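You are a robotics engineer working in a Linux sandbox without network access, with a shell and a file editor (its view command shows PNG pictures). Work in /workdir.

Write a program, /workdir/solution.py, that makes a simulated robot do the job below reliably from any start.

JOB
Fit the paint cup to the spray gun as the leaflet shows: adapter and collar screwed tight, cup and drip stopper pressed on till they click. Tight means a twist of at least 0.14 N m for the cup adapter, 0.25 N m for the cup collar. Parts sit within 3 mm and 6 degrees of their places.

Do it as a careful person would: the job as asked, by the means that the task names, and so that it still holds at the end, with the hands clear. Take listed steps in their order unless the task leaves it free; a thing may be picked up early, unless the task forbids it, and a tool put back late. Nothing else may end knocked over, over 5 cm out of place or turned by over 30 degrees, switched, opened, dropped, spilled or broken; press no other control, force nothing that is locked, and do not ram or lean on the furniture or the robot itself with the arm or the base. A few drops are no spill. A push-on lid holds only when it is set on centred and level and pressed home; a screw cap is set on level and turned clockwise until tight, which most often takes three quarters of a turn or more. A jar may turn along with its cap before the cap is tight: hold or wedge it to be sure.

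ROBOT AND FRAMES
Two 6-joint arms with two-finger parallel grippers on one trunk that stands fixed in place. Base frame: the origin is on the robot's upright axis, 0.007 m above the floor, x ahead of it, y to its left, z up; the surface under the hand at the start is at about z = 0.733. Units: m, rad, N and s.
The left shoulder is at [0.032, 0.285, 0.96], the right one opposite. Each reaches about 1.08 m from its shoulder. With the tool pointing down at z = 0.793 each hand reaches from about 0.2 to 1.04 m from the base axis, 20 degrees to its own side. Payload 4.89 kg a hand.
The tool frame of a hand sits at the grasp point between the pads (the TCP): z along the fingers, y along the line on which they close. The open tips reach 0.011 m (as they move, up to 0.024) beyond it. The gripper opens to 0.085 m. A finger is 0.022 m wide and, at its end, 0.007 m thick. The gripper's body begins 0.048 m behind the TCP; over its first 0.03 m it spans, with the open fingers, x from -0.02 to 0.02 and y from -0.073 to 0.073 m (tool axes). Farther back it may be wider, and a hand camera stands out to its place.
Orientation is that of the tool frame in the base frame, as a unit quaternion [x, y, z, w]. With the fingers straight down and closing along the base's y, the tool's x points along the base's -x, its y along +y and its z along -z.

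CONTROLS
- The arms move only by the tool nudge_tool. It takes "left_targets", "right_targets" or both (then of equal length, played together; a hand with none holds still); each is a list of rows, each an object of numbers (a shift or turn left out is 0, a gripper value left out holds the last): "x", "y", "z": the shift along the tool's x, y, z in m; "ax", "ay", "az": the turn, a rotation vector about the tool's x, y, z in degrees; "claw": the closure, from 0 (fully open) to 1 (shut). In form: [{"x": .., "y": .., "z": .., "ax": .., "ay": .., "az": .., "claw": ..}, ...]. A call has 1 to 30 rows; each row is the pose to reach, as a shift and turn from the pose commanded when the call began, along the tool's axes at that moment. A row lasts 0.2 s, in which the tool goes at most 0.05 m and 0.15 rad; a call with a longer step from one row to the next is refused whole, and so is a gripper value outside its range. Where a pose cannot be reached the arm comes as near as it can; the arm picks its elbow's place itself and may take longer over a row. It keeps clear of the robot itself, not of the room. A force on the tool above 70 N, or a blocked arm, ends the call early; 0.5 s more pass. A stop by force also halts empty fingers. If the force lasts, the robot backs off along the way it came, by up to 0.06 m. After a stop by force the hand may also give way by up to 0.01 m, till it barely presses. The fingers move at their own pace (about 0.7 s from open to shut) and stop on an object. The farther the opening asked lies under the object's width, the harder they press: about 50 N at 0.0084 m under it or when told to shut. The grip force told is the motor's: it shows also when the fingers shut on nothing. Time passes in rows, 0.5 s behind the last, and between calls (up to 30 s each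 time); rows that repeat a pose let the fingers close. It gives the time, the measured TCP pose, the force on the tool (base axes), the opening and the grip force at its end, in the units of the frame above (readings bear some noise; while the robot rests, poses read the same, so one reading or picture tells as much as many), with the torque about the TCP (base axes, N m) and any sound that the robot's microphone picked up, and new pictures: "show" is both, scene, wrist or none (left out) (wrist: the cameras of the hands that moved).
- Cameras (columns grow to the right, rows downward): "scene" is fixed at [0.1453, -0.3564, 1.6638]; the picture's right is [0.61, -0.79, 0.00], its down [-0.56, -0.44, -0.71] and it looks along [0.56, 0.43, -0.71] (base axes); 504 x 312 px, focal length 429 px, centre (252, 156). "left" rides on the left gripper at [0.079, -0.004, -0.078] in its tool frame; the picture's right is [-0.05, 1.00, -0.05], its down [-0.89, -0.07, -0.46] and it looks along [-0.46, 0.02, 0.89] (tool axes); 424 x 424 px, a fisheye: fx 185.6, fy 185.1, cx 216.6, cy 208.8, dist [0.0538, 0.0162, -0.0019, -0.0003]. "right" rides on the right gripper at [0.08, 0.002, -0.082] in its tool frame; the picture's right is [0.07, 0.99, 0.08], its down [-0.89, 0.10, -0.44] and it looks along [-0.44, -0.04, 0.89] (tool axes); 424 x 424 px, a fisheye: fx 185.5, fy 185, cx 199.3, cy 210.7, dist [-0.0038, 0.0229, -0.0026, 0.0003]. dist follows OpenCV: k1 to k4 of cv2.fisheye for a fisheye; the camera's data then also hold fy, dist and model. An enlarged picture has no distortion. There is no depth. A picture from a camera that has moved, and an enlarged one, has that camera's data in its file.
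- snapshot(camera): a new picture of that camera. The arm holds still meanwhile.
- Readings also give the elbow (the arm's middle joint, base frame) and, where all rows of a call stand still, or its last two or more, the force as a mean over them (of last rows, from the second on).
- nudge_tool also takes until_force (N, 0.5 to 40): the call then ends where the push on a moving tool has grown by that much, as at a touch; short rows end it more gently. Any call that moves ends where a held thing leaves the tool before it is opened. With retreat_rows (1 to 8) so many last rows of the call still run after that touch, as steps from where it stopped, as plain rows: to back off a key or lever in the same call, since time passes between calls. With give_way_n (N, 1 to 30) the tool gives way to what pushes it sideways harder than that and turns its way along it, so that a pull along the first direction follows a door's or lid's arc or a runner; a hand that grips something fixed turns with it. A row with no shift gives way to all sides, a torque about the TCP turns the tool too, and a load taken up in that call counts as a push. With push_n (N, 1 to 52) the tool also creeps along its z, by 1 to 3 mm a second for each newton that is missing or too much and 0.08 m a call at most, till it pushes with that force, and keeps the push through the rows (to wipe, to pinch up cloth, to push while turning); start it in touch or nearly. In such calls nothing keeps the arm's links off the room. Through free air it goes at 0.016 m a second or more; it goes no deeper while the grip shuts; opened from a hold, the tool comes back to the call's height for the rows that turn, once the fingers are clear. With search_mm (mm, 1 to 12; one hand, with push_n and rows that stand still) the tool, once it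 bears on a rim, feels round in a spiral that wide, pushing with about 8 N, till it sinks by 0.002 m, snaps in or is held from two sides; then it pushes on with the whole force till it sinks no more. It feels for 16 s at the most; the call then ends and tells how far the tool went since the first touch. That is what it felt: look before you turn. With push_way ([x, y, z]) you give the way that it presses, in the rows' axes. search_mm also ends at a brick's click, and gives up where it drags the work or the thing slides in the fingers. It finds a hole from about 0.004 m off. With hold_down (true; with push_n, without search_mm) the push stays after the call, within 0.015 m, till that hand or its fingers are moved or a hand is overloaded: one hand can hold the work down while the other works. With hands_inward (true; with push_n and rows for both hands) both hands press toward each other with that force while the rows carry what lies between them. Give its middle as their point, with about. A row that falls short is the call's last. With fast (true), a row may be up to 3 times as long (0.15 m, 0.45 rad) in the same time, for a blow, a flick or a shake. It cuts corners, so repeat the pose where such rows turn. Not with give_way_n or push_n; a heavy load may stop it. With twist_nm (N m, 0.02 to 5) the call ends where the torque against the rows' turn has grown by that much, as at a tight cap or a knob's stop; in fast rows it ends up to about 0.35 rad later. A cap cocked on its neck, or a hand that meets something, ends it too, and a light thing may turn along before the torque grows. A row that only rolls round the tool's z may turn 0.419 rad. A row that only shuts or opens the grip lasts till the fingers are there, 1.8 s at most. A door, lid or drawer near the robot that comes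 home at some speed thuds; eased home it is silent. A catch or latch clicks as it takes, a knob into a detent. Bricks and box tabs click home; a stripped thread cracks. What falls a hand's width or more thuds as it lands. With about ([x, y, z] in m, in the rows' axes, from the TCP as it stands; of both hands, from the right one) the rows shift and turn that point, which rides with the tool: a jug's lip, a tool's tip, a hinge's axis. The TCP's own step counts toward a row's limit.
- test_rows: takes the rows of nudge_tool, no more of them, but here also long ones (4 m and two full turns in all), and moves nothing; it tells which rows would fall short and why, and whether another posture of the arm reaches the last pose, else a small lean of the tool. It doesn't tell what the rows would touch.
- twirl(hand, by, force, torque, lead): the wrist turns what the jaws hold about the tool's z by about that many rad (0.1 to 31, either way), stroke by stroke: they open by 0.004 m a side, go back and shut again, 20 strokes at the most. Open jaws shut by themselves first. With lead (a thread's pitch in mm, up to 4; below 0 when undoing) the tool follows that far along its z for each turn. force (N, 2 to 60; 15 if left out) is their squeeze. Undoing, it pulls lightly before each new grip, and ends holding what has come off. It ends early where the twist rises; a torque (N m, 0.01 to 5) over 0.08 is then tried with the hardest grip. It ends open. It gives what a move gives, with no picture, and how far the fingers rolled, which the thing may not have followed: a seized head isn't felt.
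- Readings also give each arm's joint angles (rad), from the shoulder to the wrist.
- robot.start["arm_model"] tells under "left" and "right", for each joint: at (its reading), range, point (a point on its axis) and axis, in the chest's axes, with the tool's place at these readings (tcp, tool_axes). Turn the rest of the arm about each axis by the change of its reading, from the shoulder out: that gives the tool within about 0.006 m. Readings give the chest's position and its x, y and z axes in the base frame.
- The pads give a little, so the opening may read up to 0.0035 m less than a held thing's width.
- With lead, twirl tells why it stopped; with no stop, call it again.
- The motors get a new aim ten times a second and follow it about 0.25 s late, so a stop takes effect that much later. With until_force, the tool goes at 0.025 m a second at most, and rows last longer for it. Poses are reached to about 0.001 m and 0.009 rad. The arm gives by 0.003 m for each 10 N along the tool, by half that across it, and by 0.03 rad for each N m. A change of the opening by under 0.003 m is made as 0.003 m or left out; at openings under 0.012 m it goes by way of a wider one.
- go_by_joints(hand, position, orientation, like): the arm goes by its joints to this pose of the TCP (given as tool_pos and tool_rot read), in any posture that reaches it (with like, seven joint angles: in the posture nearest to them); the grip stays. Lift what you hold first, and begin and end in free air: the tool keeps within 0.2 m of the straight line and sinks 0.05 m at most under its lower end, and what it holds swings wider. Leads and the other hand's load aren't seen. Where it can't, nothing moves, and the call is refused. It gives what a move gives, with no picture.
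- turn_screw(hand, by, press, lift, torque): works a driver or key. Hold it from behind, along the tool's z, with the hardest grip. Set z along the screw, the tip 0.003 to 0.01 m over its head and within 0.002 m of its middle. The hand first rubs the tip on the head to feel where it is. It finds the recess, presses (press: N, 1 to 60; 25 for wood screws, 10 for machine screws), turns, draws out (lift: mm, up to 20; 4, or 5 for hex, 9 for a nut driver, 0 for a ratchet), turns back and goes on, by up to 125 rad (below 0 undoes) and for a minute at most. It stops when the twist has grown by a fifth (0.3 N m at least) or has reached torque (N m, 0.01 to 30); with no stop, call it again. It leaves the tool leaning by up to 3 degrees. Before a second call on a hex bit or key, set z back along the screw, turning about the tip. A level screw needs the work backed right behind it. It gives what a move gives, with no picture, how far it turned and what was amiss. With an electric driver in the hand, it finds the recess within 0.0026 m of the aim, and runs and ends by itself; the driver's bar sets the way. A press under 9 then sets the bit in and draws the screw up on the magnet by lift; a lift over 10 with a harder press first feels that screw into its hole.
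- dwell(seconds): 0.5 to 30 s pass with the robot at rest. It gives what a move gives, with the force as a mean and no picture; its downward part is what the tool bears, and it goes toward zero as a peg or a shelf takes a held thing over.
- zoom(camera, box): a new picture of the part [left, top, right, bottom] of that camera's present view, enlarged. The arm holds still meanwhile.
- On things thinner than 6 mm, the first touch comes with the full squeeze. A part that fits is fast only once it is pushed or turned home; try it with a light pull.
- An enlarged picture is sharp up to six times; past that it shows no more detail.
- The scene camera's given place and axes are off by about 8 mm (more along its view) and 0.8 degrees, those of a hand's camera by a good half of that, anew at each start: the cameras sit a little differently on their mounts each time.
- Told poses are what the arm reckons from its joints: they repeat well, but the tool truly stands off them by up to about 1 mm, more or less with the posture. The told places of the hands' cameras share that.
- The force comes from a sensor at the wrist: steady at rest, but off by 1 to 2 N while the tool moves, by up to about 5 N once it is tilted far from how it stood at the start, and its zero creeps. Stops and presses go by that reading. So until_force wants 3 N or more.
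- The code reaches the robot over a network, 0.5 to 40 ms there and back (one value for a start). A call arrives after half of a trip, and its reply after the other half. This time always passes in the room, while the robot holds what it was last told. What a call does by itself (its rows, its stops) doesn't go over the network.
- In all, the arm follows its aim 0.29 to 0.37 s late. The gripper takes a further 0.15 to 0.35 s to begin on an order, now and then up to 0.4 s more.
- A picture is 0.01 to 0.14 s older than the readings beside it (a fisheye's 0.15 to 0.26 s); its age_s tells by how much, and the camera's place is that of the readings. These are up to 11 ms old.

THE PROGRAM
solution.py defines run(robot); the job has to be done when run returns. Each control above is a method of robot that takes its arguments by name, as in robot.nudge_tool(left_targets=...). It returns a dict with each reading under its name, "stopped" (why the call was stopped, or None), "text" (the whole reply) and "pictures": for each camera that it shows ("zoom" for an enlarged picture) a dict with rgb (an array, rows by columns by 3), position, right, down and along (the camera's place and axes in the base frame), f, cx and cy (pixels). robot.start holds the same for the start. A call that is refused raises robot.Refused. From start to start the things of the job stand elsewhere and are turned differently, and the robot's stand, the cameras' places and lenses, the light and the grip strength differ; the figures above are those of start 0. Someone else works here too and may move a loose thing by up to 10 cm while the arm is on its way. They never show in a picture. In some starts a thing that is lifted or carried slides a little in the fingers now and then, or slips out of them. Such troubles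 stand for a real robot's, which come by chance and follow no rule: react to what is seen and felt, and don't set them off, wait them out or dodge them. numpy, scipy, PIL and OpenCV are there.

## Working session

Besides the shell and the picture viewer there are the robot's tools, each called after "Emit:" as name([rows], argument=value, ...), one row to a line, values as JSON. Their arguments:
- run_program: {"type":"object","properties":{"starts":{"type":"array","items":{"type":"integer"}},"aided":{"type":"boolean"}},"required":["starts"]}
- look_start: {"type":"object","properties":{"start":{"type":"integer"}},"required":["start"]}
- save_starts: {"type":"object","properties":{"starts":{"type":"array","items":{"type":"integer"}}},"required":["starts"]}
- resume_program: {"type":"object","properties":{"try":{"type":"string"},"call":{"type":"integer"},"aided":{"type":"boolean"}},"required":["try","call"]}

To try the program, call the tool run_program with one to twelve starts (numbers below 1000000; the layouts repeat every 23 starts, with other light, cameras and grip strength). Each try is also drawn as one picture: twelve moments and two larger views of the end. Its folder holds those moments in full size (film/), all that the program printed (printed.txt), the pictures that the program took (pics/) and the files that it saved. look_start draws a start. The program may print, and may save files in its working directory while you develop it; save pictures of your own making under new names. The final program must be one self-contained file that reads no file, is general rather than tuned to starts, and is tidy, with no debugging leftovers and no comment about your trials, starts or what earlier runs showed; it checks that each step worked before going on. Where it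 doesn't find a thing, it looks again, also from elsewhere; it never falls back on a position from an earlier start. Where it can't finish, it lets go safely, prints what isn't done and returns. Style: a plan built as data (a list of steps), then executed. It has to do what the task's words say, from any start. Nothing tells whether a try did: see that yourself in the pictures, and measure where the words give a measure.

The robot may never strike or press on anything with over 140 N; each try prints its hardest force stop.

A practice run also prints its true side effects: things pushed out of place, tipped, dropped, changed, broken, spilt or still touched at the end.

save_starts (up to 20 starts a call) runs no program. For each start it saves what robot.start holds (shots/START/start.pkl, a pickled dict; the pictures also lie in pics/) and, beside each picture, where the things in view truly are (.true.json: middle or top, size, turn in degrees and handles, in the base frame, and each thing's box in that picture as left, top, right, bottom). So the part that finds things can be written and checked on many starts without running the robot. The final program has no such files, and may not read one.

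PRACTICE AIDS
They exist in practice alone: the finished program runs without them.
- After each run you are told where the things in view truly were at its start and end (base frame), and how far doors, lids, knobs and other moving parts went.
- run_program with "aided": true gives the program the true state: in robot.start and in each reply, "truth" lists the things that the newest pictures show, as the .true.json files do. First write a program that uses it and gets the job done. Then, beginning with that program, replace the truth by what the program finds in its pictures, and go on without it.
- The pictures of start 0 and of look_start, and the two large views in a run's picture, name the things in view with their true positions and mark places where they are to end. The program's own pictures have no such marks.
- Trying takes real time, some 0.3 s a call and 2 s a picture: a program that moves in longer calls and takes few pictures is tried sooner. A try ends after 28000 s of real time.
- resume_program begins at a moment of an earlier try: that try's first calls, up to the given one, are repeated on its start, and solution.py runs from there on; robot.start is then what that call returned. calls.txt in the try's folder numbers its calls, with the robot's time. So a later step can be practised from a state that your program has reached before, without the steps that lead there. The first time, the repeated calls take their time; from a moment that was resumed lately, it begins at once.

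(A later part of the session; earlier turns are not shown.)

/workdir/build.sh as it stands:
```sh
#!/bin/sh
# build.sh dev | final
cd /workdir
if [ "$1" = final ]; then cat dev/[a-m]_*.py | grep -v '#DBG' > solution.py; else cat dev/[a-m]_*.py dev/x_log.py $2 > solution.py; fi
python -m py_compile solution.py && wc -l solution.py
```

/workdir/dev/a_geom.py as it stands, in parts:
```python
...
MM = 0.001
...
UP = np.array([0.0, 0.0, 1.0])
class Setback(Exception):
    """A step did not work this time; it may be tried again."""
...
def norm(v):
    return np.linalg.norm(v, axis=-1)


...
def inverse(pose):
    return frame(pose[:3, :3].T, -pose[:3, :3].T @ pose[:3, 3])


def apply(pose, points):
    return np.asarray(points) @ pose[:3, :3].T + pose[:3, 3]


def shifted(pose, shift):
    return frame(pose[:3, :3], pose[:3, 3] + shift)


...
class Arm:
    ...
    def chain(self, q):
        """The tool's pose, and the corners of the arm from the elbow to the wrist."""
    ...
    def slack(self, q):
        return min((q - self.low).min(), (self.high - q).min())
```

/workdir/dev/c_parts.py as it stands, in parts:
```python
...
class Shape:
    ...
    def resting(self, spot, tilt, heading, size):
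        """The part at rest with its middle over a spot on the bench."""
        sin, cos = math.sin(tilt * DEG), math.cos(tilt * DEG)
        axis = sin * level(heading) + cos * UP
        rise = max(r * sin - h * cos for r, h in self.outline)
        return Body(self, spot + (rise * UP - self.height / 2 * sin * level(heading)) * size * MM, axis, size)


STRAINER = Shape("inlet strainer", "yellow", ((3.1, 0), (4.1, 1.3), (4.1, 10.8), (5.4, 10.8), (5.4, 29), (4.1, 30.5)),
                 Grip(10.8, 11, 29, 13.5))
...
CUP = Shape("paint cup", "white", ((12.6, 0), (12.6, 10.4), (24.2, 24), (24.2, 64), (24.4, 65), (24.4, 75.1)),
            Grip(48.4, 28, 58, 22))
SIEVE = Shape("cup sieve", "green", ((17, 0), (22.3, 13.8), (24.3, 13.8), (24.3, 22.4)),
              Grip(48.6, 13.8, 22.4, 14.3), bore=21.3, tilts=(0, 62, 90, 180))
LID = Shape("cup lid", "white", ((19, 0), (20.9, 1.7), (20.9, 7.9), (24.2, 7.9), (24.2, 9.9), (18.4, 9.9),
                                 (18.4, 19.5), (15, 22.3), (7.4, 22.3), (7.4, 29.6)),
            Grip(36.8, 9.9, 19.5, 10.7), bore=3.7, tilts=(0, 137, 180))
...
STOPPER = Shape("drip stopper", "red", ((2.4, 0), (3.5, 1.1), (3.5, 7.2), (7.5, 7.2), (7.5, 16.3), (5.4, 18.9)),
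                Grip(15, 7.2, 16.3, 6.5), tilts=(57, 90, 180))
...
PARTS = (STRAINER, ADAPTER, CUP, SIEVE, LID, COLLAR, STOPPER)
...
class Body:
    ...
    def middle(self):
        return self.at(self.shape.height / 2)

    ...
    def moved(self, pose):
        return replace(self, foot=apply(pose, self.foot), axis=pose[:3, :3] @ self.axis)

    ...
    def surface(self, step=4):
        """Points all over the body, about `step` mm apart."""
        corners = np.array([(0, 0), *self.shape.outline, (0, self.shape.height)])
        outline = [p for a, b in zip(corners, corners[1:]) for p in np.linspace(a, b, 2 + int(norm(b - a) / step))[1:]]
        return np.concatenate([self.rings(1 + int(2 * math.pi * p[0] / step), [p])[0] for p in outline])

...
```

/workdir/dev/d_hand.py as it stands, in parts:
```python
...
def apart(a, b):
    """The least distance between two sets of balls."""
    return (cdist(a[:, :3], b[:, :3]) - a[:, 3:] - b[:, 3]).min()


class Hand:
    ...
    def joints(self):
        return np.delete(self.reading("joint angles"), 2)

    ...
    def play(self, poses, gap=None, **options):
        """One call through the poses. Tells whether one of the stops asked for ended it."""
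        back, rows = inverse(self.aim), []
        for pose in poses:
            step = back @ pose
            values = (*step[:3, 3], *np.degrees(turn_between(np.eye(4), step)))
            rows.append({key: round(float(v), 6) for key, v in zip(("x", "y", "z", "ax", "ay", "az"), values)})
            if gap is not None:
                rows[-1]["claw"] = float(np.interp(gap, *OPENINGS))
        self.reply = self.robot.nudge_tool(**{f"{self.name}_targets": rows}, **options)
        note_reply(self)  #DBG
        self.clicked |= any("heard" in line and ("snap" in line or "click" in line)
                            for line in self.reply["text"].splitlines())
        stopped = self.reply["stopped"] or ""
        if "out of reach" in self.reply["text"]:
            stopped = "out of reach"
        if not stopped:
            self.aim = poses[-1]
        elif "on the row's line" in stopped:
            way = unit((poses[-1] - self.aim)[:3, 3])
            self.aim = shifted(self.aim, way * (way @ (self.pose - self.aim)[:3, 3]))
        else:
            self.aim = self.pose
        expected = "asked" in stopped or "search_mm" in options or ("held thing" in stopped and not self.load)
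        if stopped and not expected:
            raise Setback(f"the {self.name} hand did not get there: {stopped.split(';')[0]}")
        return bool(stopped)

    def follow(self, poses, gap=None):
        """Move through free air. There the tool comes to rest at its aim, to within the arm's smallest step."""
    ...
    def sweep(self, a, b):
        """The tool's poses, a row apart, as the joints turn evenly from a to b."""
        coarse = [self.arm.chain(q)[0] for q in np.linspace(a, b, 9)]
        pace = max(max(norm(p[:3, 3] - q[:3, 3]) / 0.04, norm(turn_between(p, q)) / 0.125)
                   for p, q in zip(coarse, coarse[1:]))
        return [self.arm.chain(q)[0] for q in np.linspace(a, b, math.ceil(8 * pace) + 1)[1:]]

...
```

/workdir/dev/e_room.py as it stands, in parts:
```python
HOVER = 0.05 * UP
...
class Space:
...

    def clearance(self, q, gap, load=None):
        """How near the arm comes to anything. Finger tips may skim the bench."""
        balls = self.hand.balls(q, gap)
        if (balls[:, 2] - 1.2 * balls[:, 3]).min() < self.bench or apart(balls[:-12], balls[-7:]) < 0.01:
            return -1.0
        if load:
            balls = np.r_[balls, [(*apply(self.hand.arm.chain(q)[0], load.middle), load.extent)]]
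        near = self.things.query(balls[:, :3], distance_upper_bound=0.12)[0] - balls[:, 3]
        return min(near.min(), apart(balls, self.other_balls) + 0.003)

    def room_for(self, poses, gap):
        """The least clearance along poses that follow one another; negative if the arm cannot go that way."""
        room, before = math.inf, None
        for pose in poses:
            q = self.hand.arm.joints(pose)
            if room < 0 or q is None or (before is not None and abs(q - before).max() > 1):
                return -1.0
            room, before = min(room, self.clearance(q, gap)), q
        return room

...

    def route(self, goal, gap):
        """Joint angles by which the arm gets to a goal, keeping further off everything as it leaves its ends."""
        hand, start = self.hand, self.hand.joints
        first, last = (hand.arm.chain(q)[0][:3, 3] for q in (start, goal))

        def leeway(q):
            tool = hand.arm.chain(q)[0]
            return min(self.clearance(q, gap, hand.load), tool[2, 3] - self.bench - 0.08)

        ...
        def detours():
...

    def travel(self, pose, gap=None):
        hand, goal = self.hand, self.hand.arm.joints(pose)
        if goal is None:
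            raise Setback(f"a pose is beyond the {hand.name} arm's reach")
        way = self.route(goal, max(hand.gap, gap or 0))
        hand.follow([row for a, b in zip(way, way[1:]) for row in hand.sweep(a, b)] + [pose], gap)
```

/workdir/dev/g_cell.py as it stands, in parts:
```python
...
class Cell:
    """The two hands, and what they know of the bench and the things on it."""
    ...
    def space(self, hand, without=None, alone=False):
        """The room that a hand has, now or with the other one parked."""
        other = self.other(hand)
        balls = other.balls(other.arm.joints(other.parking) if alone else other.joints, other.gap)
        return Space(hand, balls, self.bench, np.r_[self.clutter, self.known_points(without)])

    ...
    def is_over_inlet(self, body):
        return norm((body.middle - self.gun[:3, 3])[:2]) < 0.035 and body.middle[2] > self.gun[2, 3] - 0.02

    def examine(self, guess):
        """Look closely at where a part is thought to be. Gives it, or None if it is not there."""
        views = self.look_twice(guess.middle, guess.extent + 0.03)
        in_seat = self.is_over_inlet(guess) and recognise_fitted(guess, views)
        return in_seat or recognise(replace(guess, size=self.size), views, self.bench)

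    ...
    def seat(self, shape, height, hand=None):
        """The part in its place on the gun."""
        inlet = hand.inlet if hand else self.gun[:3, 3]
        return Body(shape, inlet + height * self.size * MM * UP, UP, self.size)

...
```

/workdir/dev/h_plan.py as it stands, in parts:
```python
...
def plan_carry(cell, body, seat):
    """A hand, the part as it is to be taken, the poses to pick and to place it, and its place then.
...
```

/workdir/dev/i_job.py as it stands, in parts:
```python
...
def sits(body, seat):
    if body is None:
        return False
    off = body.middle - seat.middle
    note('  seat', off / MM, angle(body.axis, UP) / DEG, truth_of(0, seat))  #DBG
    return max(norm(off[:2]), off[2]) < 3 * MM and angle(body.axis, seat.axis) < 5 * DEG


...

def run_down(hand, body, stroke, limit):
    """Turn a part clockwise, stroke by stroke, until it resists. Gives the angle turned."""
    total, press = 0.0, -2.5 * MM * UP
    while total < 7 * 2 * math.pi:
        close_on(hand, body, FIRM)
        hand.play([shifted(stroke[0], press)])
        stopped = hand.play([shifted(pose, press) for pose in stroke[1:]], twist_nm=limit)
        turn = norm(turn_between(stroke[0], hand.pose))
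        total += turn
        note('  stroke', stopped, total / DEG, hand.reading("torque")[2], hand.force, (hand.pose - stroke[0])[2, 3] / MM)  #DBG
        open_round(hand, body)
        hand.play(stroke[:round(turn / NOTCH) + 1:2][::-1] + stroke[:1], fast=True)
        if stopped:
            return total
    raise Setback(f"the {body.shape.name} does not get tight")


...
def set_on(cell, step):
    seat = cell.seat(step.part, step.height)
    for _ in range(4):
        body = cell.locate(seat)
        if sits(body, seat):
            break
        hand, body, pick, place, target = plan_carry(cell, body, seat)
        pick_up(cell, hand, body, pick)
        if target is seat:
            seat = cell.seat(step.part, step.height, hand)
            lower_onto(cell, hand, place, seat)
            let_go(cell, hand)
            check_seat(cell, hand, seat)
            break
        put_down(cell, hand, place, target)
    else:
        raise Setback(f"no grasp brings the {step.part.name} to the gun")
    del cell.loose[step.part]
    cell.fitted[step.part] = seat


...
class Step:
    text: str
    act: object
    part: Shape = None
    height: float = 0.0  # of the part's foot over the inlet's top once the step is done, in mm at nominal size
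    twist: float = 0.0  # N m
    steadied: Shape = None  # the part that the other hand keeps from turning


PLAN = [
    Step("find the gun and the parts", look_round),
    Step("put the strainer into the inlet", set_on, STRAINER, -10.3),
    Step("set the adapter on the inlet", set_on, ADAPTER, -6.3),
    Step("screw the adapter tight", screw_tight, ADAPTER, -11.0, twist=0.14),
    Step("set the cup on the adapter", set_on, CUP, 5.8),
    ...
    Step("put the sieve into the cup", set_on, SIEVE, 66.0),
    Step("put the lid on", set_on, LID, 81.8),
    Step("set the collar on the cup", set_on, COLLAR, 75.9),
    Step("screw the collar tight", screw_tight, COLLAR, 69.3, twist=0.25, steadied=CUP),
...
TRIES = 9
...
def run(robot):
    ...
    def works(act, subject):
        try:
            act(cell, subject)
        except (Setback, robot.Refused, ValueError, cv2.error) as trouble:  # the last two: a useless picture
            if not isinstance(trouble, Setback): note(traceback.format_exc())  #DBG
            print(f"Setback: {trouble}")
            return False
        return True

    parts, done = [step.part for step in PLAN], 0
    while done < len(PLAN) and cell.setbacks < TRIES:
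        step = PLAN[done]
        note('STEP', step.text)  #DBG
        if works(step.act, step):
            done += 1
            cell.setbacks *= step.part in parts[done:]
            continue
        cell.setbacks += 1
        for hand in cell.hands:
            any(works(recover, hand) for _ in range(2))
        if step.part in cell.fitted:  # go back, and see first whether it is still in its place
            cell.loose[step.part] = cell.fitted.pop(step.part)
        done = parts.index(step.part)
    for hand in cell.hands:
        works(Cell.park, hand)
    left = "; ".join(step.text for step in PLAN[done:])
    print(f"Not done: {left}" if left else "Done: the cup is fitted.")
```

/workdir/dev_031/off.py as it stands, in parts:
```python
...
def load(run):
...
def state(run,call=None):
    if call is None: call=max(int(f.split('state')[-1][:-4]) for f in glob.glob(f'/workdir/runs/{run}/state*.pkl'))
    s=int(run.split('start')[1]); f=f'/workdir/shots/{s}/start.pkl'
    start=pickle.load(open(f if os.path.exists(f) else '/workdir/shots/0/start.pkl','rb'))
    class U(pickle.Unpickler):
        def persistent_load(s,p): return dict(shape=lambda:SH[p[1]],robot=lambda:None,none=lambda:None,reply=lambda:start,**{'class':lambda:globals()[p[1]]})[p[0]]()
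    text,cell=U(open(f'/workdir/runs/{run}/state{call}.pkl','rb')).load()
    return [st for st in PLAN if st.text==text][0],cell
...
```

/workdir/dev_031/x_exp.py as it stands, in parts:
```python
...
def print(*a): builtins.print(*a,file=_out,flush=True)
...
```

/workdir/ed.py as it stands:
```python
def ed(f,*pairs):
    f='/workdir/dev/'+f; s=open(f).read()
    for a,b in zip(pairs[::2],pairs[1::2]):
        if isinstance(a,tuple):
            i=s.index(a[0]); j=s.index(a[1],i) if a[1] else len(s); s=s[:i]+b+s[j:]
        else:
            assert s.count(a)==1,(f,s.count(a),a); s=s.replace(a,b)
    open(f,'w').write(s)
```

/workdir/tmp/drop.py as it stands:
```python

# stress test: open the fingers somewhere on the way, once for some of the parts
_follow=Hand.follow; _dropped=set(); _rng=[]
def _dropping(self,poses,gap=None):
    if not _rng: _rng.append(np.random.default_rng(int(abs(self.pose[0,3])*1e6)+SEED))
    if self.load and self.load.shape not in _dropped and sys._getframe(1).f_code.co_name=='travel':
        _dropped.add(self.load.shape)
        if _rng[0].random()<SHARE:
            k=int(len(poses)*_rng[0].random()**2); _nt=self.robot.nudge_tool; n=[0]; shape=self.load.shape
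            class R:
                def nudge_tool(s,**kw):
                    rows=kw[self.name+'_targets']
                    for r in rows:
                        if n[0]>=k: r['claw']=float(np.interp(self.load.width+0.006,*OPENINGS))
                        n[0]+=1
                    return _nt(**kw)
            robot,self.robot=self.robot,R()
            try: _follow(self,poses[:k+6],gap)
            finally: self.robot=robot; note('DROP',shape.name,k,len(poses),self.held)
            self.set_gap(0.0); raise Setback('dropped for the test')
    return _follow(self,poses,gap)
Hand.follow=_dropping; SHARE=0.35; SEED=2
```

```bash
cd /workdir && python - <<'E'
from ed import ed
ed('e_room.py',('    def clearance(self','    def room_for('),'''    def clearance(self, q, gap, carried=None):
        """How near the arm, with any points carried by its tool, comes to anything. Finger tips may skim the bench."""
        balls = self.hand.balls(q, gap)
        if (balls[:, 2] - 1.2 * balls[:, 3]).min() < self.bench or apart(balls[:-12], balls[-7:]) < 0.01:
            return -1.0
        if carried is not None:
            balls = np.r_[balls, np.insert(apply(self.hand.arm.chain(q)[0], carried), 3, 3 * MM, axis=1)]
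        near = self.things.query(balls[:, :3], distance_upper_bound=0.12)[0] - balls[:, 3]
        return min(near.min(), apart(balls, self.other_balls) + 0.003)

''',('    def route(self','    def travel('),'''    def detours(self, start, goal):
        """Lists of stops between two sets of joint angles. A load goes no higher than need be, but ends from above."""
        arm = self.hand.arm
        first, last = (arm.chain(q)[0][:3, 3] for q in (start, goal))

        def short_of_goal(distance, height):
            pose = arm.chain(goal + min(distance / (norm((last - first)[:2]) + MM), 1) * (start - goal))[0]
            return arm.joints(shifted(pose, (height - pose[2, 3]) * UP))

        if self.hand.load:
            heights = np.maximum([first[2], last[2] + 0.03], self.bench + 0.107)
            for lift, *distances in itertools.product((0, 0.025, 0.05), (0.16, 0.22, 1), (0.04, 0.08, 0.13)):
                yield list(map(short_of_goal, distances, heights + lift))
        else:
            yield []
        for lift in (0.08, 0.16, 0.3, 0.5):
            for up in np.array([[0, -lift, 0, -lift, 0, 0], [0, -2 * lift, 2 * lift, 0, 0, 0]]):
                yield from ([goal + up], [start + up], [start + up, goal + up])
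        for _ in range(100):
            change = np.random.normal([0, -0.3, 0.1, -0.1, 0, 0], 0.25, (2, 6))
            yield [start + change[0], goal + change[1]]

    def route(self, goal, gap):
        """Joint angles by which the arm gets to a goal, keeping further off everything as it leaves its ends."""
        arm, start = self.hand.arm, self.hand.joints
        carried = self.hand.load and self.hand.load.surface(8)

        def leeway(q):
            return min(self.clearance(q, gap, carried), arm.chain(q)[0][2, 3] - self.bench - 0.06)

        def is_free(a, b, growth):
            steps = np.linspace(a, b, 2 + int(norm((b - a) * [1, 1, 0.7, 0.4, 0.3, 0.12]) / 0.015))
            return all(leeway(q) >= min(0.025, *(room - 0.003 + growth * norm(q - end) for end, room in ends))
                       for stride in (7, 1) for q in steps[stride // 2::stride])

        ends = [(q, leeway(q)) for q in (start, goal)]
        for growth, count in ((0.2, 50), (0.08, 80), (0.03, None)):
            for stops in itertools.islice(self.detours(start, goal), count):
                way = [start, *stops, goal]
                if (all(q is not None and arm.slack(q) >= 0 for q in stops)
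                        and all(is_free(a, b, growth) for a, b in zip(way, way[1:]))):
                    if self.hand.load or growth < .1: note('   route', growth, [e[1] for e in ends], *[((arm.chain(q)[0][:3, 3] - self.bench * UP) * 100).round().astype(int) for q in way])  #DBG
                    return way
        raise Setback(f"no free way for the {self.hand.name} arm")

''')
ed('d_hand.py','''        """The tool's poses, a row apart, as the joints turn evenly from a to b."""''','''        """The tool's poses, a row apart, as the joints turn evenly from a to b; a row more keeps corners sharp."""''',
'''np.linspace(a, b, math.ceil(8 * pace) + 1)[1:]]''','''(*np.linspace(a, b, math.ceil(8 * pace) + 1)[1:], b)]''',
'''        self.clicked |= any("heard" in line and ("snap" in line or "click" in line)
                            for line in self.reply["text"].splitlines())
''','''        heard = "".join(line for line in self.reply["text"].splitlines() if "heard" in line)
        self.clicked |= "snap" in heard or "click" in heard
''',
'''        if stopped and not expected:
            raise Setback(f"the {self.name} hand did not get there: {stopped.split(';')[0]}")
''','''        if stopped and not expected:
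            raise Setback(f"the {self.name} hand did not get there: {stopped.split(';')[0]}")
        if self.load and "thud" in heard:
            raise Setback("something has fallen")
''')
ed('i_job.py','''        if sits(body, seat):
            break
        hand, body''','''        if sits(body, seat):
            break
        if cell.setbacks and step.beneath and not cell.is_over_inlet(body):
            check_beneath(cell, step.beneath)
        hand, body''',
'''def run_down(''','''def check_beneath(cell, shape):
    """See that a part which is not yet fastened has not been knocked out of its seat."""
    if not sits(cell.examine(cell.fitted[shape]), cell.fitted[shape]):
        cell.loose[shape] = cell.fitted.pop(shape)
        raise Setback(f"the {shape.name} is no longer in its seat")


def run_down(''',
'''    steadied: Shape = None  # the part that the other hand keeps from turning
''','''    steadied: Shape = None  # the part that the other hand keeps from turning
    beneath: Shape = None  # the part under this one, if that still lies loose in its seat
''','ADAPTER, -6.3)','ADAPTER, -6.3, beneath=STRAINER)','LID, 81.8)','LID, 81.8, beneath=SIEVE)','COLLAR, 75.9)','COLLAR, 75.9, beneath=LID)',
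('    parts, done = [step.part','    for hand in cell.hands:\n        works(Cell.park'),'''    parts, done, furthest = [step.part for step in PLAN], 0, 0
    while done < len(PLAN) and cell.setbacks < TRIES:
        step = PLAN[done]
        note('STEP', step.text)  #DBG
        if works(step.act, step):
            done += 1
            if done > furthest and step.part not in parts[done:]:
                furthest, cell.setbacks = done, 0
            continue
        cell.setbacks += 1
        for hand in cell.hands:
            any(works(recover, hand) for _ in range(2))
        if step.part in cell.fitted:  # go back, and see first whether it is still in its place
            cell.loose[step.part] = cell.fitted.pop(step.part)
        done = parts.index(step.part and PARTS[len(cell.fitted)])
''')
E
cat > tmp/rt.py <<'E'
# offline: route of every carry in the 20 layouts, with the least true clearance away from its ends
exec(open('dev/off.py').read())
for s in map(int,sys.argv[1:]):
    _,cell=state(f'cell_start{s}'); out=[]
    def note(*a):
        if 'route' in a[0]: out.append(f"g{a[1]} z{'/'.join(str(k[2]) for k in a[3:])}")
    for st in PLAN[1:]:
        if st.act is set_on:
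          try:
            b=cell.loose[st.part] if st.part in (CUP,) else st.part.resting(np.r_[cell.loose[st.part].middle[:2],cell.bench],90 if st.part is STOPPER else 0,s,cell.size)
            h,b,pick,place,_=plan_carry(cell,b,cell.seat(st.part,st.height)); cell.loose.pop(st.part)
            h.load=b.moved(inverse(pick)); h.reply=dict(h.reply); h.reply[h.name+'_joint angles']=np.insert(h.arm.joints(shifted(pick,HOVER)),2,0)
            sp=cell.space(h,alone=True); t=time.time(); way=sp.route(h.arm.joints(shifted(place,HOVER)),b.width); out.append(f' {time.time()-t:.1f}s | '); h.load=None
          except Setback as e: out.append('FAIL '+str(e)); h.load=None
        cell.loose.pop(st.part,None); cell.fitted[st.part]=cell.seat(st.part,st.height)
    print(s,''.join(out),flush=True)
E
(python tmp/rt.py 0 1 2 3 4 5 6 7 8 9 > tmp/o1.txt 2>&1 & python tmp/rt.py 10 11 12 13 14 15 16 17 18 19 > tmp/o2.txt 2>&1; wait); cat tmp/o1.txt tmp/o2.txt
```

```text
0 g0.2 z9/11/24/21 0.1s | g0.2 z8/13/25/20 0.6s | g0.2 z9/11/26/23 0.3s | g0.2 z9/11/31/28 0.1s | g0.2 z9/11/33/30 0.5s | g0.2 z7/11/31/28 0.3s | g0.2 z8/13/36/30 0.4s | 
1 g0.2 z9/11/24/21 0.1s | g0.2 z8/13/26/20 0.4s | g0.08 z9/40/23 0.7s | g0.08 z9/13/34/29 0.2s | g0.2 z9/11/34/31 0.1s | g0.2 z7/11/32/29 0.1s | g0.2 z7/15/39/31 0.4s | 
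2 g0.2 z9/11/24/21 0.1s | g0.08 z8/62/56/20 0.4s | g0.2 z9/11/27/24 0.2s | g0.2 z9/11/32/29 0.2s | g0.2 z9/11/33/30 0.2s | g0.2 z7/18/39/28 0.8s | g0.2 z8/11/34/31 0.1s | 
3 g0.2 z9/11/24/21 0.1s | g0.2 z8/11/23/20 0.1s | g0.2 z9/11/26/23 0.3s | g0.08 z9/21/41/29 0.3s | g0.2 z8/11/33/30 0.2s | g0.2 z7/18/39/28 1.4s | g0.2 z8/11/34/31 0.1s | 
4 g0.2 z9/11/24/21 0.1s | g0.2 z7/11/23/20 0.1s | g0.2 z9/11/26/23 0.3s | g0.2 z9/11/31/28 0.1s | g0.2 z8/11/32/29 0.3s | g0.2 z7/11/30/27 0.1s | g0.2 z8/13/36/30 0.2s | 
5 g0.2 z9/11/23/20 0.1s | g0.2 z8/13/25/20 0.8s | g0.2 z9/11/26/23 0.3s | g0.2 z9/11/31/28 0.1s | g0.2 z9/11/32/29 0.4s | g0.2 z7/11/31/28 0.2s | g0.2 z8/11/33/30 0.1s | 
6 g0.2 z9/11/25/22 0.1s | g0.2 z8/11/24/21 0.1s | g0.2 z9/11/27/24 0.4s | g0.08 z9/76/60/30 0.2s | g0.2 z8/11/34/31 0.1s | g0.2 z7/16/37/29 2.2s | g0.2 z8/11/35/32 0.1s | 
7 g0.2 z9/11/25/22 0.1s | g0.2 z8/11/24/21 0.2s | g0.2 z9/11/28/25 0.3s | g0.2 z9/11/33/30 0.2s | g0.2 z9/11/35/32 0.2s | g0.2 z7/16/38/30 0.8s | g0.08 z8/25/29/9 0.2s | 
8 g0.2 z9/11/24/21 0.0s | g0.08 z8/11/23/20 0.1s | g0.2 z8/11/27/24 0.3s | g0.2 z9/11/32/29 0.3s | g0.2 z9/11/33/30 0.2s | g0.2 z7/11/32/29 0.2s | g0.2 z8/11/34/31 0.1s | 
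9 g0.2 z9/11/23/20 0.0s | g0.2 z7/11/22/19 0.1s | g0.2 z8/11/25/22 0.3s | g0.2 z9/11/30/27 0.1s | g0.2 z9/11/31/28 0.2s | g0.2 z7/11/30/27 0.2s | g0.2 z8/11/33/30 0.1s | 
10 g0.08 z9/14/26/22 0.2s | g0.08 z8/16/29/21 0.3s | g0.2 z9/11/27/24 0.3s | g0.2 z9/11/33/30 0.2s | g0.2 z8/11/34/31 0.3s | g0.2 z7/16/37/29 0.9s | g0.2 z8/11/35/32 0.1s | 
11 g0.08 z9/18/86/21 0.3s | g0.2 z8/11/23/20 0.1s | g0.2 z9/11/27/24 0.2s | g0.2 z9/11/32/29 0.2s | g0.2 z9/11/33/30 0.5s | g0.2 z7/11/31/28 0.2s | g0.2 z8/11/35/32 0.1s | 
12 g0.2 z9/11/25/22 0.1s | g0.2 z8/13/26/21 0.4s | g0.2 z9/11/27/24 0.3s | g0.2 z9/11/32/29 0.1s | g0.2 z9/11/34/31 0.4s | g0.2 z7/11/32/29 0.1s | g0.2 z8/11/35/32 0.1s | 
13 g0.2 z9/11/23/20 0.1s | g0.2 z7/11/22/19 0.2s | g0.2 z9/11/26/23 0.2s | g0.2 z8/11/30/27 0.1s | g0.2 z8/11/31/28 0.1s | g0.2 z7/11/29/26 0.2s | g0.08 z8/28/29 0.4s | 
14 g0.2 z9/11/25/22 0.1s | g0.2 z8/11/24/21 0.1s | g0.2 z9/11/26/23 0.4s | g0.2 z9/11/32/29 0.1s | g0.2 z9/11/34/31 0.3s | g0.2 z7/16/37/29 1.9s | g0.2 z8/11/35/32 0.1s | 
15 g0.08 z9/48/51/21 0.1s | g0.2 z7/11/22/19 0.1s | g0.2 z9/13/28/22 0.8s | g0.2 z9/11/30/27 0.5s | g0.2 z8/35/29 0.1s | g0.2 z7/11/30/27 0.1s | g0.2 z8/15/38/30 0.2s | 
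16 g0.2 z9/11/24/21 0.1s | g0.2 z8/11/23/20 0.1s | g0.2 z9/11/26/23 0.3s | g0.2 z9/11/32/29 0.2s | g0.08 z9/14/35/30 0.2s | g0.2 z7/11/31/28 0.1s | g0.2 z8/11/34/31 0.1s | 
17 g0.2 z9/11/24/21 0.1s | g0.2 z8/11/23/20 0.1s | g0.2 z9/11/27/24 0.3s | g0.08 z8/30/27/8 0.7s | g0.2 z9/19/41/30 0.4s | g0.2 z7/11/32/29 0.2s | g0.2 z8/11/34/31 0.1s | 
18 g0.2 z9/11/25/22 0.1s | g0.2 z8/13/27/21 0.7s | g0.2 z9/11/28/25 0.5s | g0.2 z9/15/36/30 0.8s | g0.2 z8/11/35/32 0.1s | g0.2 z7/11/33/30 0.2s | g0.2 z8/11/36/33 0.1s | 
19 g0.2 z9/11/25/22 0.1s | g0.2 z8/11/24/21 0.1s | g0.2 z9/11/26/23 0.9s | g0.2 z9/11/33/30 0.3s | g0.08 z9/22/41/31 0.3s | g0.2 z7/15/37/29 0.9s | g0.2 z8/20/19/9 0.2s | 
```

```bash
cd /workdir && python - <<'E'
from ed import ed
ed('e_room.py','def detours(self, start, goal):','def detours(self, start, goal, wide):',
'for lift in (0.08, 0.16, 0.3, 0.5):','for lift in (0.08, 0.16, 0.3, 0.5) if wide else (0.08, 0.16):','for _ in range(100):','for _ in range(150 * wide):',
'''        def is_free(a, b, growth):
            steps = np.linspace(a, b, 2 + int(norm((b - a) * [1, 1, 0.7, 0.4, 0.3, 0.12]) / 0.015))
            return all(leeway(q) >= min(0.025, *(room - 0.003 + growth * norm(q - end) for end, room in ends))
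                       for stride in (7, 1) for q in steps[stride // 2::stride])

        ends = [(q, leeway(q)) for q in (start, goal)]
        for growth, count in ((0.2, 50), (0.08, 80), (0.03, None)):
            for stops in itertools.islice(self.detours(start, goal), count):
''','''        def is_free(a, b, growth):
            steps = np.linspace(a, b, 2 + int(norm((b - a) * [1, 1, 0.7, 0.4, 0.3, 0.12]) / 0.015))
            return all(leeway(q) >= min(0.025, *(rooms - 0.003 + norm(q - [start, goal]) * growth))
                       for stride in (7, 1) for q in steps[stride // 2::stride])

        rooms = np.array([leeway(start), leeway(goal)])
        for *growth, wide in ((0.2, 0.2, False), (0.04, 0.2, False), (0.06, 0.06, False), (0.025, 0.025, True)):
            for stops in self.detours(start, goal, wide):
''',"or growth < .1: note('   route', growth, [e[1] for e in ends],","or growth[0] < .1: note('   route', growth, rooms,")
E
(python tmp/rt.py 1 2 3 6 7 > tmp/o1.txt 2>&1 & python tmp/rt.py 11 13 15 17 19 > tmp/o2.txt 2>&1; wait); cat tmp/o1.txt tmp/o2.txt | sed 's/g\[0.2, 0.2\] //g; s/ [0-9.]*s |/|/g'
```

```text
1 z9/11/24/21| z8/13/26/20| g[0.04, 0.2] z9/11/26/23| g[0.04, 0.2] z9/11/32/29| z9/11/34/31| z7/11/32/29| z7/15/39/31| 
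2 z9/11/24/21| g[0.04, 0.2] z8/11/23/20| z9/11/27/24| z9/11/32/29| z9/11/33/30| z7/18/39/28| z8/11/34/31| 
3 z9/11/24/21| z8/11/23/20| z9/11/26/23| g[0.04, 0.2] z9/21/41/29| z8/11/33/30| z7/18/39/28| z8/11/34/31| 
6 z9/11/25/22| z8/11/24/21| z9/11/27/24| g[0.04, 0.2] z9/21/41/30| z8/11/34/31| z7/16/37/29| z8/11/35/32| 
7 z9/11/25/22| z8/11/24/21| z9/11/28/25| z9/11/33/30| z9/11/35/32| z7/16/38/30| g[0.025, 0.025] z8/86/49/9| 
11 g[0.04, 0.2] z9/15/26/21| z8/11/23/20| z9/11/27/24| z9/11/32/29| z9/11/33/30| z7/11/31/28| z8/11/35/32| 
13 z9/11/23/20| z7/11/22/19| z9/11/26/23| z8/11/30/27| z8/11/31/28| z7/11/29/26| g[0.025, 0.025] z8/11/32/29| 
15 g[0.025, 0.025] z9/48/59/21| z7/11/22/19| z9/13/28/22| z9/11/30/27| z8/35/29| z7/11/30/27| z8/15/38/30| 
17 z9/11/24/21| z8/11/23/20| z9/11/27/24| g[0.025, 0.025] z8/39/39/8| z9/19/41/30| z7/11/32/29| z8/11/34/31| 
19 z9/11/25/22| z8/11/24/21| z9/11/26/23| z9/11/33/30| g[0.025, 0.025] z9/55/58/31| z7/15/37/29| z8/20/19/9| 
```

```bash
cd /workdir && python - <<'E'
from ed import ed
ed('e_room.py','''        for _ in range(150 * wide):
            change = np.random.normal([0, -0.3, 0.1, -0.1, 0, 0], 0.25, (2, 6))
''','''            yield [short_of_goal(distance, max(first[2], last[2]) + lift / 2) for distance in (1, 0)]
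        for scale in np.linspace(0.2, 1.2, 300) if wide else np.linspace(0.2, 0.4, 30):
            change = scale * np.random.normal([0, -0.3, 0.1, -0.1, 0, 0], 0.25, (2, 6))
''')
E
(python tmp/rt.py 7 13 > tmp/o1.txt 2>&1 & python tmp/rt.py 15 17 19 > tmp/o2.txt 2>&1; wait); cat tmp/o1.txt tmp/o2.txt | sed 's/g\[0.2, 0.2\] //g'; ./build.sh dev
```

```text
7 z9/11/25/22 0.1s | z8/11/24/21 0.2s | z9/11/28/25 0.3s | z9/11/33/30 0.2s | z9/11/35/32 0.2s | z7/16/38/30 0.8s | g[0.025, 0.025] z8/29/33/9 1.1s | 
13 z9/11/23/20 0.1s | z7/11/22/19 0.2s | z9/11/26/23 0.2s | z8/11/30/27 0.1s | z8/11/31/28 0.1s | z7/11/29/26 0.2s | z8/16/40/29 0.1s | 
15 z9/22/25/21 0.1s | z7/11/22/19 0.1s | z9/13/28/22 0.9s | z9/11/30/27 0.5s | z8/35/29 0.1s | z7/11/30/27 0.1s | z8/15/38/30 0.2s | 
17 z9/11/24/21 0.1s | z8/11/23/20 0.1s | z9/11/27/24 0.3s | g[0.025, 0.025] z8/28/31/8 3.8s | z9/19/41/30 0.4s | z7/11/32/29 0.2s | z8/11/34/31 0.1s | 
19 z9/11/25/22 0.1s | z8/11/24/21 0.1s | z9/11/26/23 1.0s | z9/11/33/30 0.4s | z9/11/41/31 0.1s | z7/15/37/29 1.0s | z8/20/19/9 0.2s | 
1988 solution.py
```

```bash
cd /workdir && sed -i 's/SHARE=0.35; SEED=2/SHARE=0.2; SEED=3/' tmp/drop.py && ./build.sh dev tmp/drop.py
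```

```text
2010 solution.py
```

Emit:
run_program(starts=[41,24,26,27,29,32,35,38,46,48,53,56], aided=true)

```text
start 41: the program ran to its end; ended at 1343 s after 638 calls; force stops 0; side effects: cup body on the floor; picture: runs/034_start41/film.png
truly, at the start (base frame, m): inlet strainer middle [0.865, -0.036, 0.763], turned 29.0 degrees; cup sieve middle [0.737, 0.199, 0.758], turned 61.0 degrees; cup lid middle [0.819, 0.505, 0.762], turned -162.0 degrees; cup adapter middle [0.656, 0.187, 0.761], turned 4.0 degrees; paint cup middle [0.556, 0.42, 0.772], turned 138.0 degrees; cup collar middle [0.712, 0.033, 0.759], turned 96.0 degrees; drip stopper middle [0.624, 0.516, 0.754], turned 176.0 degrees; cup holder middle [0.707, 0.468, 0.755], turned -96.0 degrees
truly, at the end (base frame, m): inlet strainer middle [0.817, 0.234, 0.894], turned 141.0 degrees; cup sieve middle [0.737, 0.199, 0.758], turned 61.0 degrees; cup lid middle [0.819, 0.505, 0.762], turned -162.0 degrees; cup adapter middle [0.817, 0.234, 0.891], turned -84.0 degrees; paint cup middle [0.69, 0.423, 0.032], turned 3.0 degrees; cup collar middle [0.712, 0.033, 0.759], turned 96.0 degrees; drip stopper middle [0.624, 0.516, 0.754], turned 176.0 degrees
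Setback: dropped for the test
Setback: the paint cup is not to be found
Setback: the paint cup is not to be found
Setback: the paint cup is not to be found
Setback: the paint cup is not to be found
Setback: the paint cup is not to be found
Setback: the paint cup is not to be found
Setback: the paint cup is not to be found
Setback: the paint cup is not to be found
Not done: set the cup on the adapter; press the cup on till it clicks; put the sieve into the cup; put the lid on; set the collar on the cup; screw the collar tight; set the drip stopper into the lid; press the drip stopper in till it clicks

start 24: the program ran to its end; ended at 931 s after 495 calls; force stops 0; side effects: none; picture: runs/034_start24/film.png
truly, at the start (base frame, m): cup sieve middle [0.801, -0.394, 0.755], turned 116.0 degrees; cup lid middle [0.976, 0.078, 0.759], turned 65.0 degrees; cup adapter middle [0.664, -0.359, 0.757], turned 55.0 degrees; paint cup middle [0.884, -0.309, 0.768], turned 50.0 degrees; cup collar middle [0.599, -0.43, 0.756], turned -104.0 degrees; drip stopper middle [0.725, -0.182, 0.751], turned -61.0 degrees; cup holder middle [0.822, -0.038, 0.751], turned -55.0 degrees
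truly, at the end (base frame, m): cup sieve middle [0.82, -0.232, 0.956], turned 151.0 degrees; cup lid middle [0.82, -0.232, 0.975], turned 23.0 degrees; cup adapter middle [0.82, -0.233, 0.879], turned -94.0 degrees; paint cup middle [0.82, -0.233, 0.92], turned 28.0 degrees; cup collar middle [0.82, -0.233, 0.96], turned 27.0 degrees; drip stopper middle [0.82, -0.232, 0.993], turned -151.0 degrees
Setback: the right hand did not get there: stopped in row 15 (right hand): the held thing left the tool
Setback: the fingers met something over the cup sieve
Setback: dropped for the test
Done: the cup is fitted.

start 26: the program ran to its end; ended at 1036 s after 534 calls; force stops 0; side effects: none; picture: runs/034_start26/film.png
truly, at the start (base frame, m): inlet strainer middle [0.76, -0.012, 0.746], turned -47.0 degrees; cup sieve middle [0.957, -0.081, 0.742], turned 45.0 degrees; cup lid middle [0.717, -0.337, 0.746], turned 28.0 degrees; cup adapter middle [0.982, 0.062, 0.744], turned -59.0 degrees; paint cup middle [0.685, -0.098, 0.755], turned -36.0 degrees; cup collar middle [0.888, -0.369, 0.743], turned 30.0 degrees; drip stopper middle [0.78, 0.047, 0.738], turned 93.0 degrees
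truly, at the end (base frame, m): cup lid middle [0.869, -0.183, 0.96], turned 40.0 degrees; cup adapter middle [0.869, -0.183, 0.865], turned 81.0 degrees; paint cup middle [0.869, -0.183, 0.905], turned 150.0 degrees; cup collar middle [0.869, -0.183, 0.945], turned -8.0 degrees; drip stopper middle [0.869, -0.183, 0.978], turned 137.0 degrees
Setback: dropped for the test
Done: the cup is fitted.

start 27: the program ran to its end; ended at 714 s after 381 calls; force stops 0; side effects: none; picture: runs/034_start27/film.png
truly, at the start (base frame, m): inlet strainer middle [0.889, -0.17, 0.747], turned -169.0 degrees; cup sieve middle [0.71, -0.4, 0.744], turned 136.0 degrees; cup lid middle [0.625, -0.271, 0.747], turned 44.0 degrees; cup adapter middle [0.738, -0.007, 0.746], turned -135.0 degrees; paint cup middle [0.927, -0.11, 0.756], turned 14.0 degrees; cup collar middle [0.682, -0.517, 0.745], turned 84.0 degrees; drip stopper middle [0.782, -0.405, 0.74], turned -81.0 degrees; cup holder middle [0.848, -0.033, 0.74], turned -122.0 degrees
truly, at the end (base frame, m): cup sieve middle [0.805, -0.243, 0.938], turned 130.0 degrees; cup lid middle [0.804, -0.243, 0.957], turned 36.0 degrees; cup adapter middle [0.804, -0.243, 0.863], turned 86.0 degrees; paint cup middle [0.804, -0.243, 0.903], turned -137.0 degrees; cup collar middle [0.804, -0.243, 0.943], turned 171.0 degrees; drip stopper middle [0.804, -0.243, 0.974], turned -135.0 degrees
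Done: the cup is fitted.

start 29: the program ran to its end; ended at 1676 s after 806 calls; force stops 0; side effects: cup collar on the floor; cup stopper on the floor; picture: runs/034_start29/film.png
truly, at the start (base frame, m): inlet strainer middle [0.781, -0.02, 0.752], turned -140.0 degrees; cup sieve middle [0.922, 0.046, 0.748], turned 20.0 degrees; cup lid middle [0.75, -0.16, 0.752], turned -85.0 degrees; cup adapter middle [0.682, 0.445, 0.75], turned 72.0 degrees; paint cup middle [0.704, 0.304, 0.761], turned -28.0 degrees; cup collar middle [0.703, 0.169, 0.749], turned -94.0 degrees; drip stopper middle [0.79, 0.05, 0.744], turned -15.0 degrees; cup holder middle [0.826, 0.402, 0.744], turned -127.0 degrees
truly, at the end (base frame, m): inlet strainer middle [0.852, 0.187, 0.877], turned -147.0 degrees; cup sieve middle [0.852, 0.187, 0.953], turned 1.0 degrees; cup lid middle [0.852, 0.187, 0.974], turned -70.0 degrees; cup adapter middle [0.852, 0.187, 0.874], turned 23.0 degrees; paint cup middle [0.852, 0.187, 0.917], turned -165.0 degrees; cup collar middle [-4.121, -1.27, 0.025], turned 38.0 degrees; drip stopper middle [0.394, -0.784, 0.004], turned 96.0 degrees
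Setback: something has fallen
Setback: the cup adapter is no longer where it was
Setback: dropped for the test
Setback: the right hand did not get there: stopped in row 5 (right hand): the held thing left the tool
Setback: the left hand did not get there: stopped in row 11 (left hand): the held thing left the tool
Setback: the cup collar is not to be found
Setback: the cup collar is not to be found
Setback: the cup collar is not to be found
Setback: the cup collar is not to be found
Setback: the cup collar is not to be found
Setback: the cup collar is not to be found
Setback: the cup collar is not to be found
Setback: the cup collar is not to be found
Not done: set the collar on the cup; screw the collar tight; set the drip stopper into the lid; press the drip stopper in till it clicks

start 32: the program ran to its end; ended at 996 s after 519 calls; force stops 0; side effects: none; picture: runs/034_start32/film.png
truly, at the start (base frame, m): inlet strainer middle [0.925, 0.204, 0.749], turned -34.0 degrees; cup sieve middle [0.733, -0.052, 0.745], turned -87.0 degrees; cup lid middle [0.643, 0.168, 0.748], turned -24.0 degrees; cup adapter middle [0.713, 0.158, 0.747], turned -82.0 degrees; paint cup middle [0.697, 0.056, 0.757], turned 107.0 degrees; cup collar middle [0.845, -0.266, 0.746], turned -179.0 degrees
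truly, at the end (base frame, m): cup sieve middle [0.837, 0.031, 0.933], turned -57.0 degrees; cup lid middle [0.837, 0.031, 0.951], turned -25.0 degrees; cup adapter middle [0.837, 0.031, 0.86], turned 126.0 degrees; paint cup middle [0.837, 0.031, 0.899], turned 164.0 degrees; cup collar middle [0.837, 0.031, 0.937], turned -21.0 degrees; drip stopper middle [0.837, 0.031, 0.968], turned 79.0 degrees
Setback: something has fallen
Setback: the cup sieve is no longer where it was
Setback: dropped for the test
Done: the cup is fitted.

start 35: the program ran to its end; ended at 1406 s after 693 calls; force stops 0; side effects: none; picture: runs/034_start35/film.png
truly, at the start (base frame, m): inlet strainer middle [0.93, 0.149, 0.757], turned -152.0 degrees; cup sieve middle [0.791, -0.181, 0.753], turned 61.0 degrees; cup lid middle [0.702, -0.102, 0.757], turned 24.0 degrees; cup adapter middle [0.805, -0.289, 0.755], turned -11.0 degrees; paint cup middle [0.742, 0.145, 0.767], turned -8.0 degrees; cup collar middle [0.692, -0.378, 0.754], turned 130.0 degrees; drip stopper middle [0.922, 0.26, 0.749], turned -98.0 degrees
truly, at the end (base frame, m): cup sieve middle [0.879, -0.057, 0.961], turned 59.0 degrees; cup lid middle [0.879, -0.057, 0.981], turned 21.0 degrees; cup adapter middle [0.88, -0.057, 0.881], turned -94.0 degrees; paint cup middle [0.88, -0.057, 0.923], turned -16.0 degrees; cup collar middle [0.88, -0.057, 0.965], turned -21.0 degrees; drip stopper middle [0.879, -0.057, 0.999], turned 164.0 degrees
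Setback: something has fallen
Setback: the cup adapter is not to be found
Setback: the cup adapter is not to be found
Setback: the cup adapter is not to be found
Setback: the cup adapter is not to be found
Setback: something has fallen
Done: the cup is fitted.

start 38: the program ran to its end; ended at 1364 s after 688 calls; force stops 0; side effects: cup lid on the floor; picture: runs/034_start38/film.png
truly, at the start (base frame, m): inlet strainer middle [0.884, 0.178, 0.75], turned -110.0 degrees; cup sieve middle [0.645, 0.127, 0.746], turned 35.0 degrees; cup lid middle [0.73, -0.078, 0.75], turned 54.0 degrees; cup adapter middle [0.795, -0.1, 0.748], turned 91.0 degrees; paint cup middle [0.706, 0.005, 0.759], turned 154.0 degrees; cup collar middle [0.747, -0.186, 0.747], turned -103.0 degrees; cup holder middle [0.811, 0.374, 0.743], turned -82.0 degrees
truly, at the end (base frame, m): inlet strainer middle [0.848, 0.102, 0.866], turned 116.0 degrees; cup sieve middle [0.848, 0.102, 0.937], turned 35.0 degrees; cup lid middle [0.298, -0.035, 0.01], turned -54.0 degrees; cup adapter middle [0.848, 0.103, 0.864], turned -137.0 degrees; paint cup middle [0.848, 0.103, 0.903], turned 165.0 degrees; cup collar middle [0.747, -0.186, 0.747], turned -103.0 degrees
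Setback: something has fallen
Setback: the cup lid is not to be found
Setback: the cup lid is not to be found
Setback: the cup lid is not to be found
Setback: the cup lid is not to be found
Setback: the cup lid is not to be found
Setback: the cup lid is not to be found
Setback: the cup lid is not to be found
Setback: the cup lid is not to be found
Not done: put the lid on; set the collar on the cup; screw the collar tight; set the drip stopper into the lid; press the drip stopper in till it clicks

start 46: the program ran to its end; ended at 868 s after 462 calls; force stops 0; side effects: none; picture: runs/034_start46/film.png
truly, at the start (base frame, m): inlet strainer middle [0.605, 0.255, 0.748], turned -6.0 degrees; cup sieve middle [0.733, 0.122, 0.744], turned -141.0 degrees; cup lid middle [0.627, 0.064, 0.748], turned 128.0 degrees; cup adapter middle [0.804, -0.157, 0.746], turned 171.0 degrees; paint cup middle [0.719, -0.166, 0.757], turned -2.0 degrees; cup collar middle [0.88, -0.342, 0.745], turned -22.0 degrees; drip stopper middle [0.713, -0.038, 0.74], turned -125.0 degrees; cup holder middle [0.766, 0.301, 0.741], turned -49.0 degrees
truly, at the end (base frame, m): inlet strainer middle [0.853, 0.037, 0.867], turned -96.0 degrees; cup sieve middle [0.853, 0.037, 0.94], turned -155.0 degrees; cup lid middle [0.853, 0.037, 0.959], turned 128.0 degrees; cup adapter middle [0.853, 0.037, 0.865], turned 11.0 degrees; paint cup middle [0.853, 0.037, 0.905], turned -151.0 degrees; cup collar middle [0.853, 0.037, 0.944], turned -96.0 degrees; drip stopper middle [0.853, 0.037, 0.976], turned -9.0 degrees
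Setback: something has fallen
Done: the cup is fitted.

start 48: the program ran to its end; ended at 884 s after 482 calls; force stops 0; side effects: none; picture: runs/034_start48/film.png
truly, at the start (base frame, m): cup sieve middle [0.691, 0.325, 0.743], turned -100.0 degrees; cup lid middle [0.715, 0.047, 0.746], turned -56.0 degrees; cup adapter middle [0.915, 0.261, 0.745], turned -22.0 degrees; paint cup middle [0.712, 0.159, 0.755], turned -178.0 degrees; cup collar middle [0.832, 0.062, 0.744], turned -64.0 degrees; drip stopper middle [0.757, -0.009, 0.739], turned -89.0 degrees; cup holder middle [0.858, 0.391, 0.739], turned -123.0 degrees
truly, at the end (base frame, m): cup sieve middle [0.903, 0.156, 0.936], turned -107.0 degrees; cup lid middle [0.902, 0.157, 0.955], turned -37.0 degrees; cup adapter middle [0.903, 0.156, 0.862], turned 104.0 degrees; paint cup middle [0.903, 0.156, 0.902], turned 47.0 degrees; cup collar middle [0.903, 0.156, 0.941], turned -22.0 degrees; drip stopper middle [0.902, 0.157, 0.973], turned -134.0 degrees
Setback: dropped for the test
Setback: dropped for the test
Done: the cup is fitted.

start 53: the program ran to its end; ended at 1354 s after 719 calls; force stops 0; side effects: none; picture: runs/034_start53/film.png
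truly, at the start (base frame, m): inlet strainer middle [0.779, 0.055, 0.762], turned -147.0 degrees; cup sieve middle [0.739, -0.036, 0.757], turned -33.0 degrees; cup lid middle [0.901, -0.253, 0.761], turned 176.0 degrees; cup adapter middle [0.649, -0.077, 0.759], turned -45.0 degrees; paint cup middle [0.77, 0.245, 0.771], turned 86.0 degrees; cup collar middle [0.73, -0.138, 0.758], turned 22.0 degrees; drip stopper middle [0.986, -0.027, 0.753], turned -170.0 degrees; cup holder middle [0.885, 0.184, 0.754], turned -100.0 degrees
truly, at the end (base frame, m): inlet strainer middle [0.854, -0.042, 0.892], turned -102.0 degrees; cup sieve middle [0.854, -0.042, 0.971], turned -33.0 degrees; cup lid middle [0.854, -0.042, 0.992], turned 63.0 degrees; cup adapter middle [0.854, -0.042, 0.889], turned 176.0 degrees; paint cup middle [0.854, -0.042, 0.933], turned 150.0 degrees; cup collar middle [0.854, -0.042, 0.976], turned -95.0 degrees; drip stopper middle [1.189, 0.25, 0.757], turned -10.0 degrees
Setback: the cup adapter is no longer where it was
Setback: the right hand did not get there: stopped in row 7 (right hand): the held thing left the tool
Setback: dropped for the test
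Setback: something has fallen
Setback: the drip stopper is not to be found
Setback: the drip stopper is not to be found
Setback: the drip stopper is not to be found
Setback: the drip stopper is not to be found
Setback: the drip stopper is not to be found
Setback: the drip stopper is not to be found
Setback: the drip stopper is not to be found
Setback: the drip stopper is not to be found
Not done: set the drip stopper into the lid; press the drip stopper in till it clicks

start 56: the program ran to its end; ended at 903 s after 483 calls; force stops 0; side effects: none; picture: runs/034_start56/film.png
truly, at the start (base frame, m): inlet strainer middle [0.869, -0.218, 0.754], turned -116.0 degrees; cup sieve middle [0.687, -0.456, 0.75], turned 47.0 degrees; cup lid middle [0.773, -0.351, 0.754], turned 7.0 degrees; cup adapter middle [0.967, -0.217, 0.752], turned 151.0 degrees; paint cup middle [0.817, -0.148, 0.764], turned -109.0 degrees; cup collar middle [0.79, -0.457, 0.751], turned 57.0 degrees; drip stopper middle [0.826, -0.001, 0.746], turned 3.0 degrees
truly, at the end (base frame, m): cup sieve middle [0.895, -0.314, 0.961], turned 61.0 degrees; cup lid middle [0.895, -0.314, 0.982], turned 50.0 degrees; cup adapter middle [0.895, -0.314, 0.88], turned 141.0 degrees; paint cup middle [0.895, -0.314, 0.923], turned 163.0 degrees; cup collar middle [0.895, -0.314, 0.966], turned -3.0 degrees; drip stopper middle [0.895, -0.314, 1.001], turned 165.0 degrees
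Setback: dropped for the test
Setback: the cup lid is no longer where it was
Done: the cup is fitted.
```

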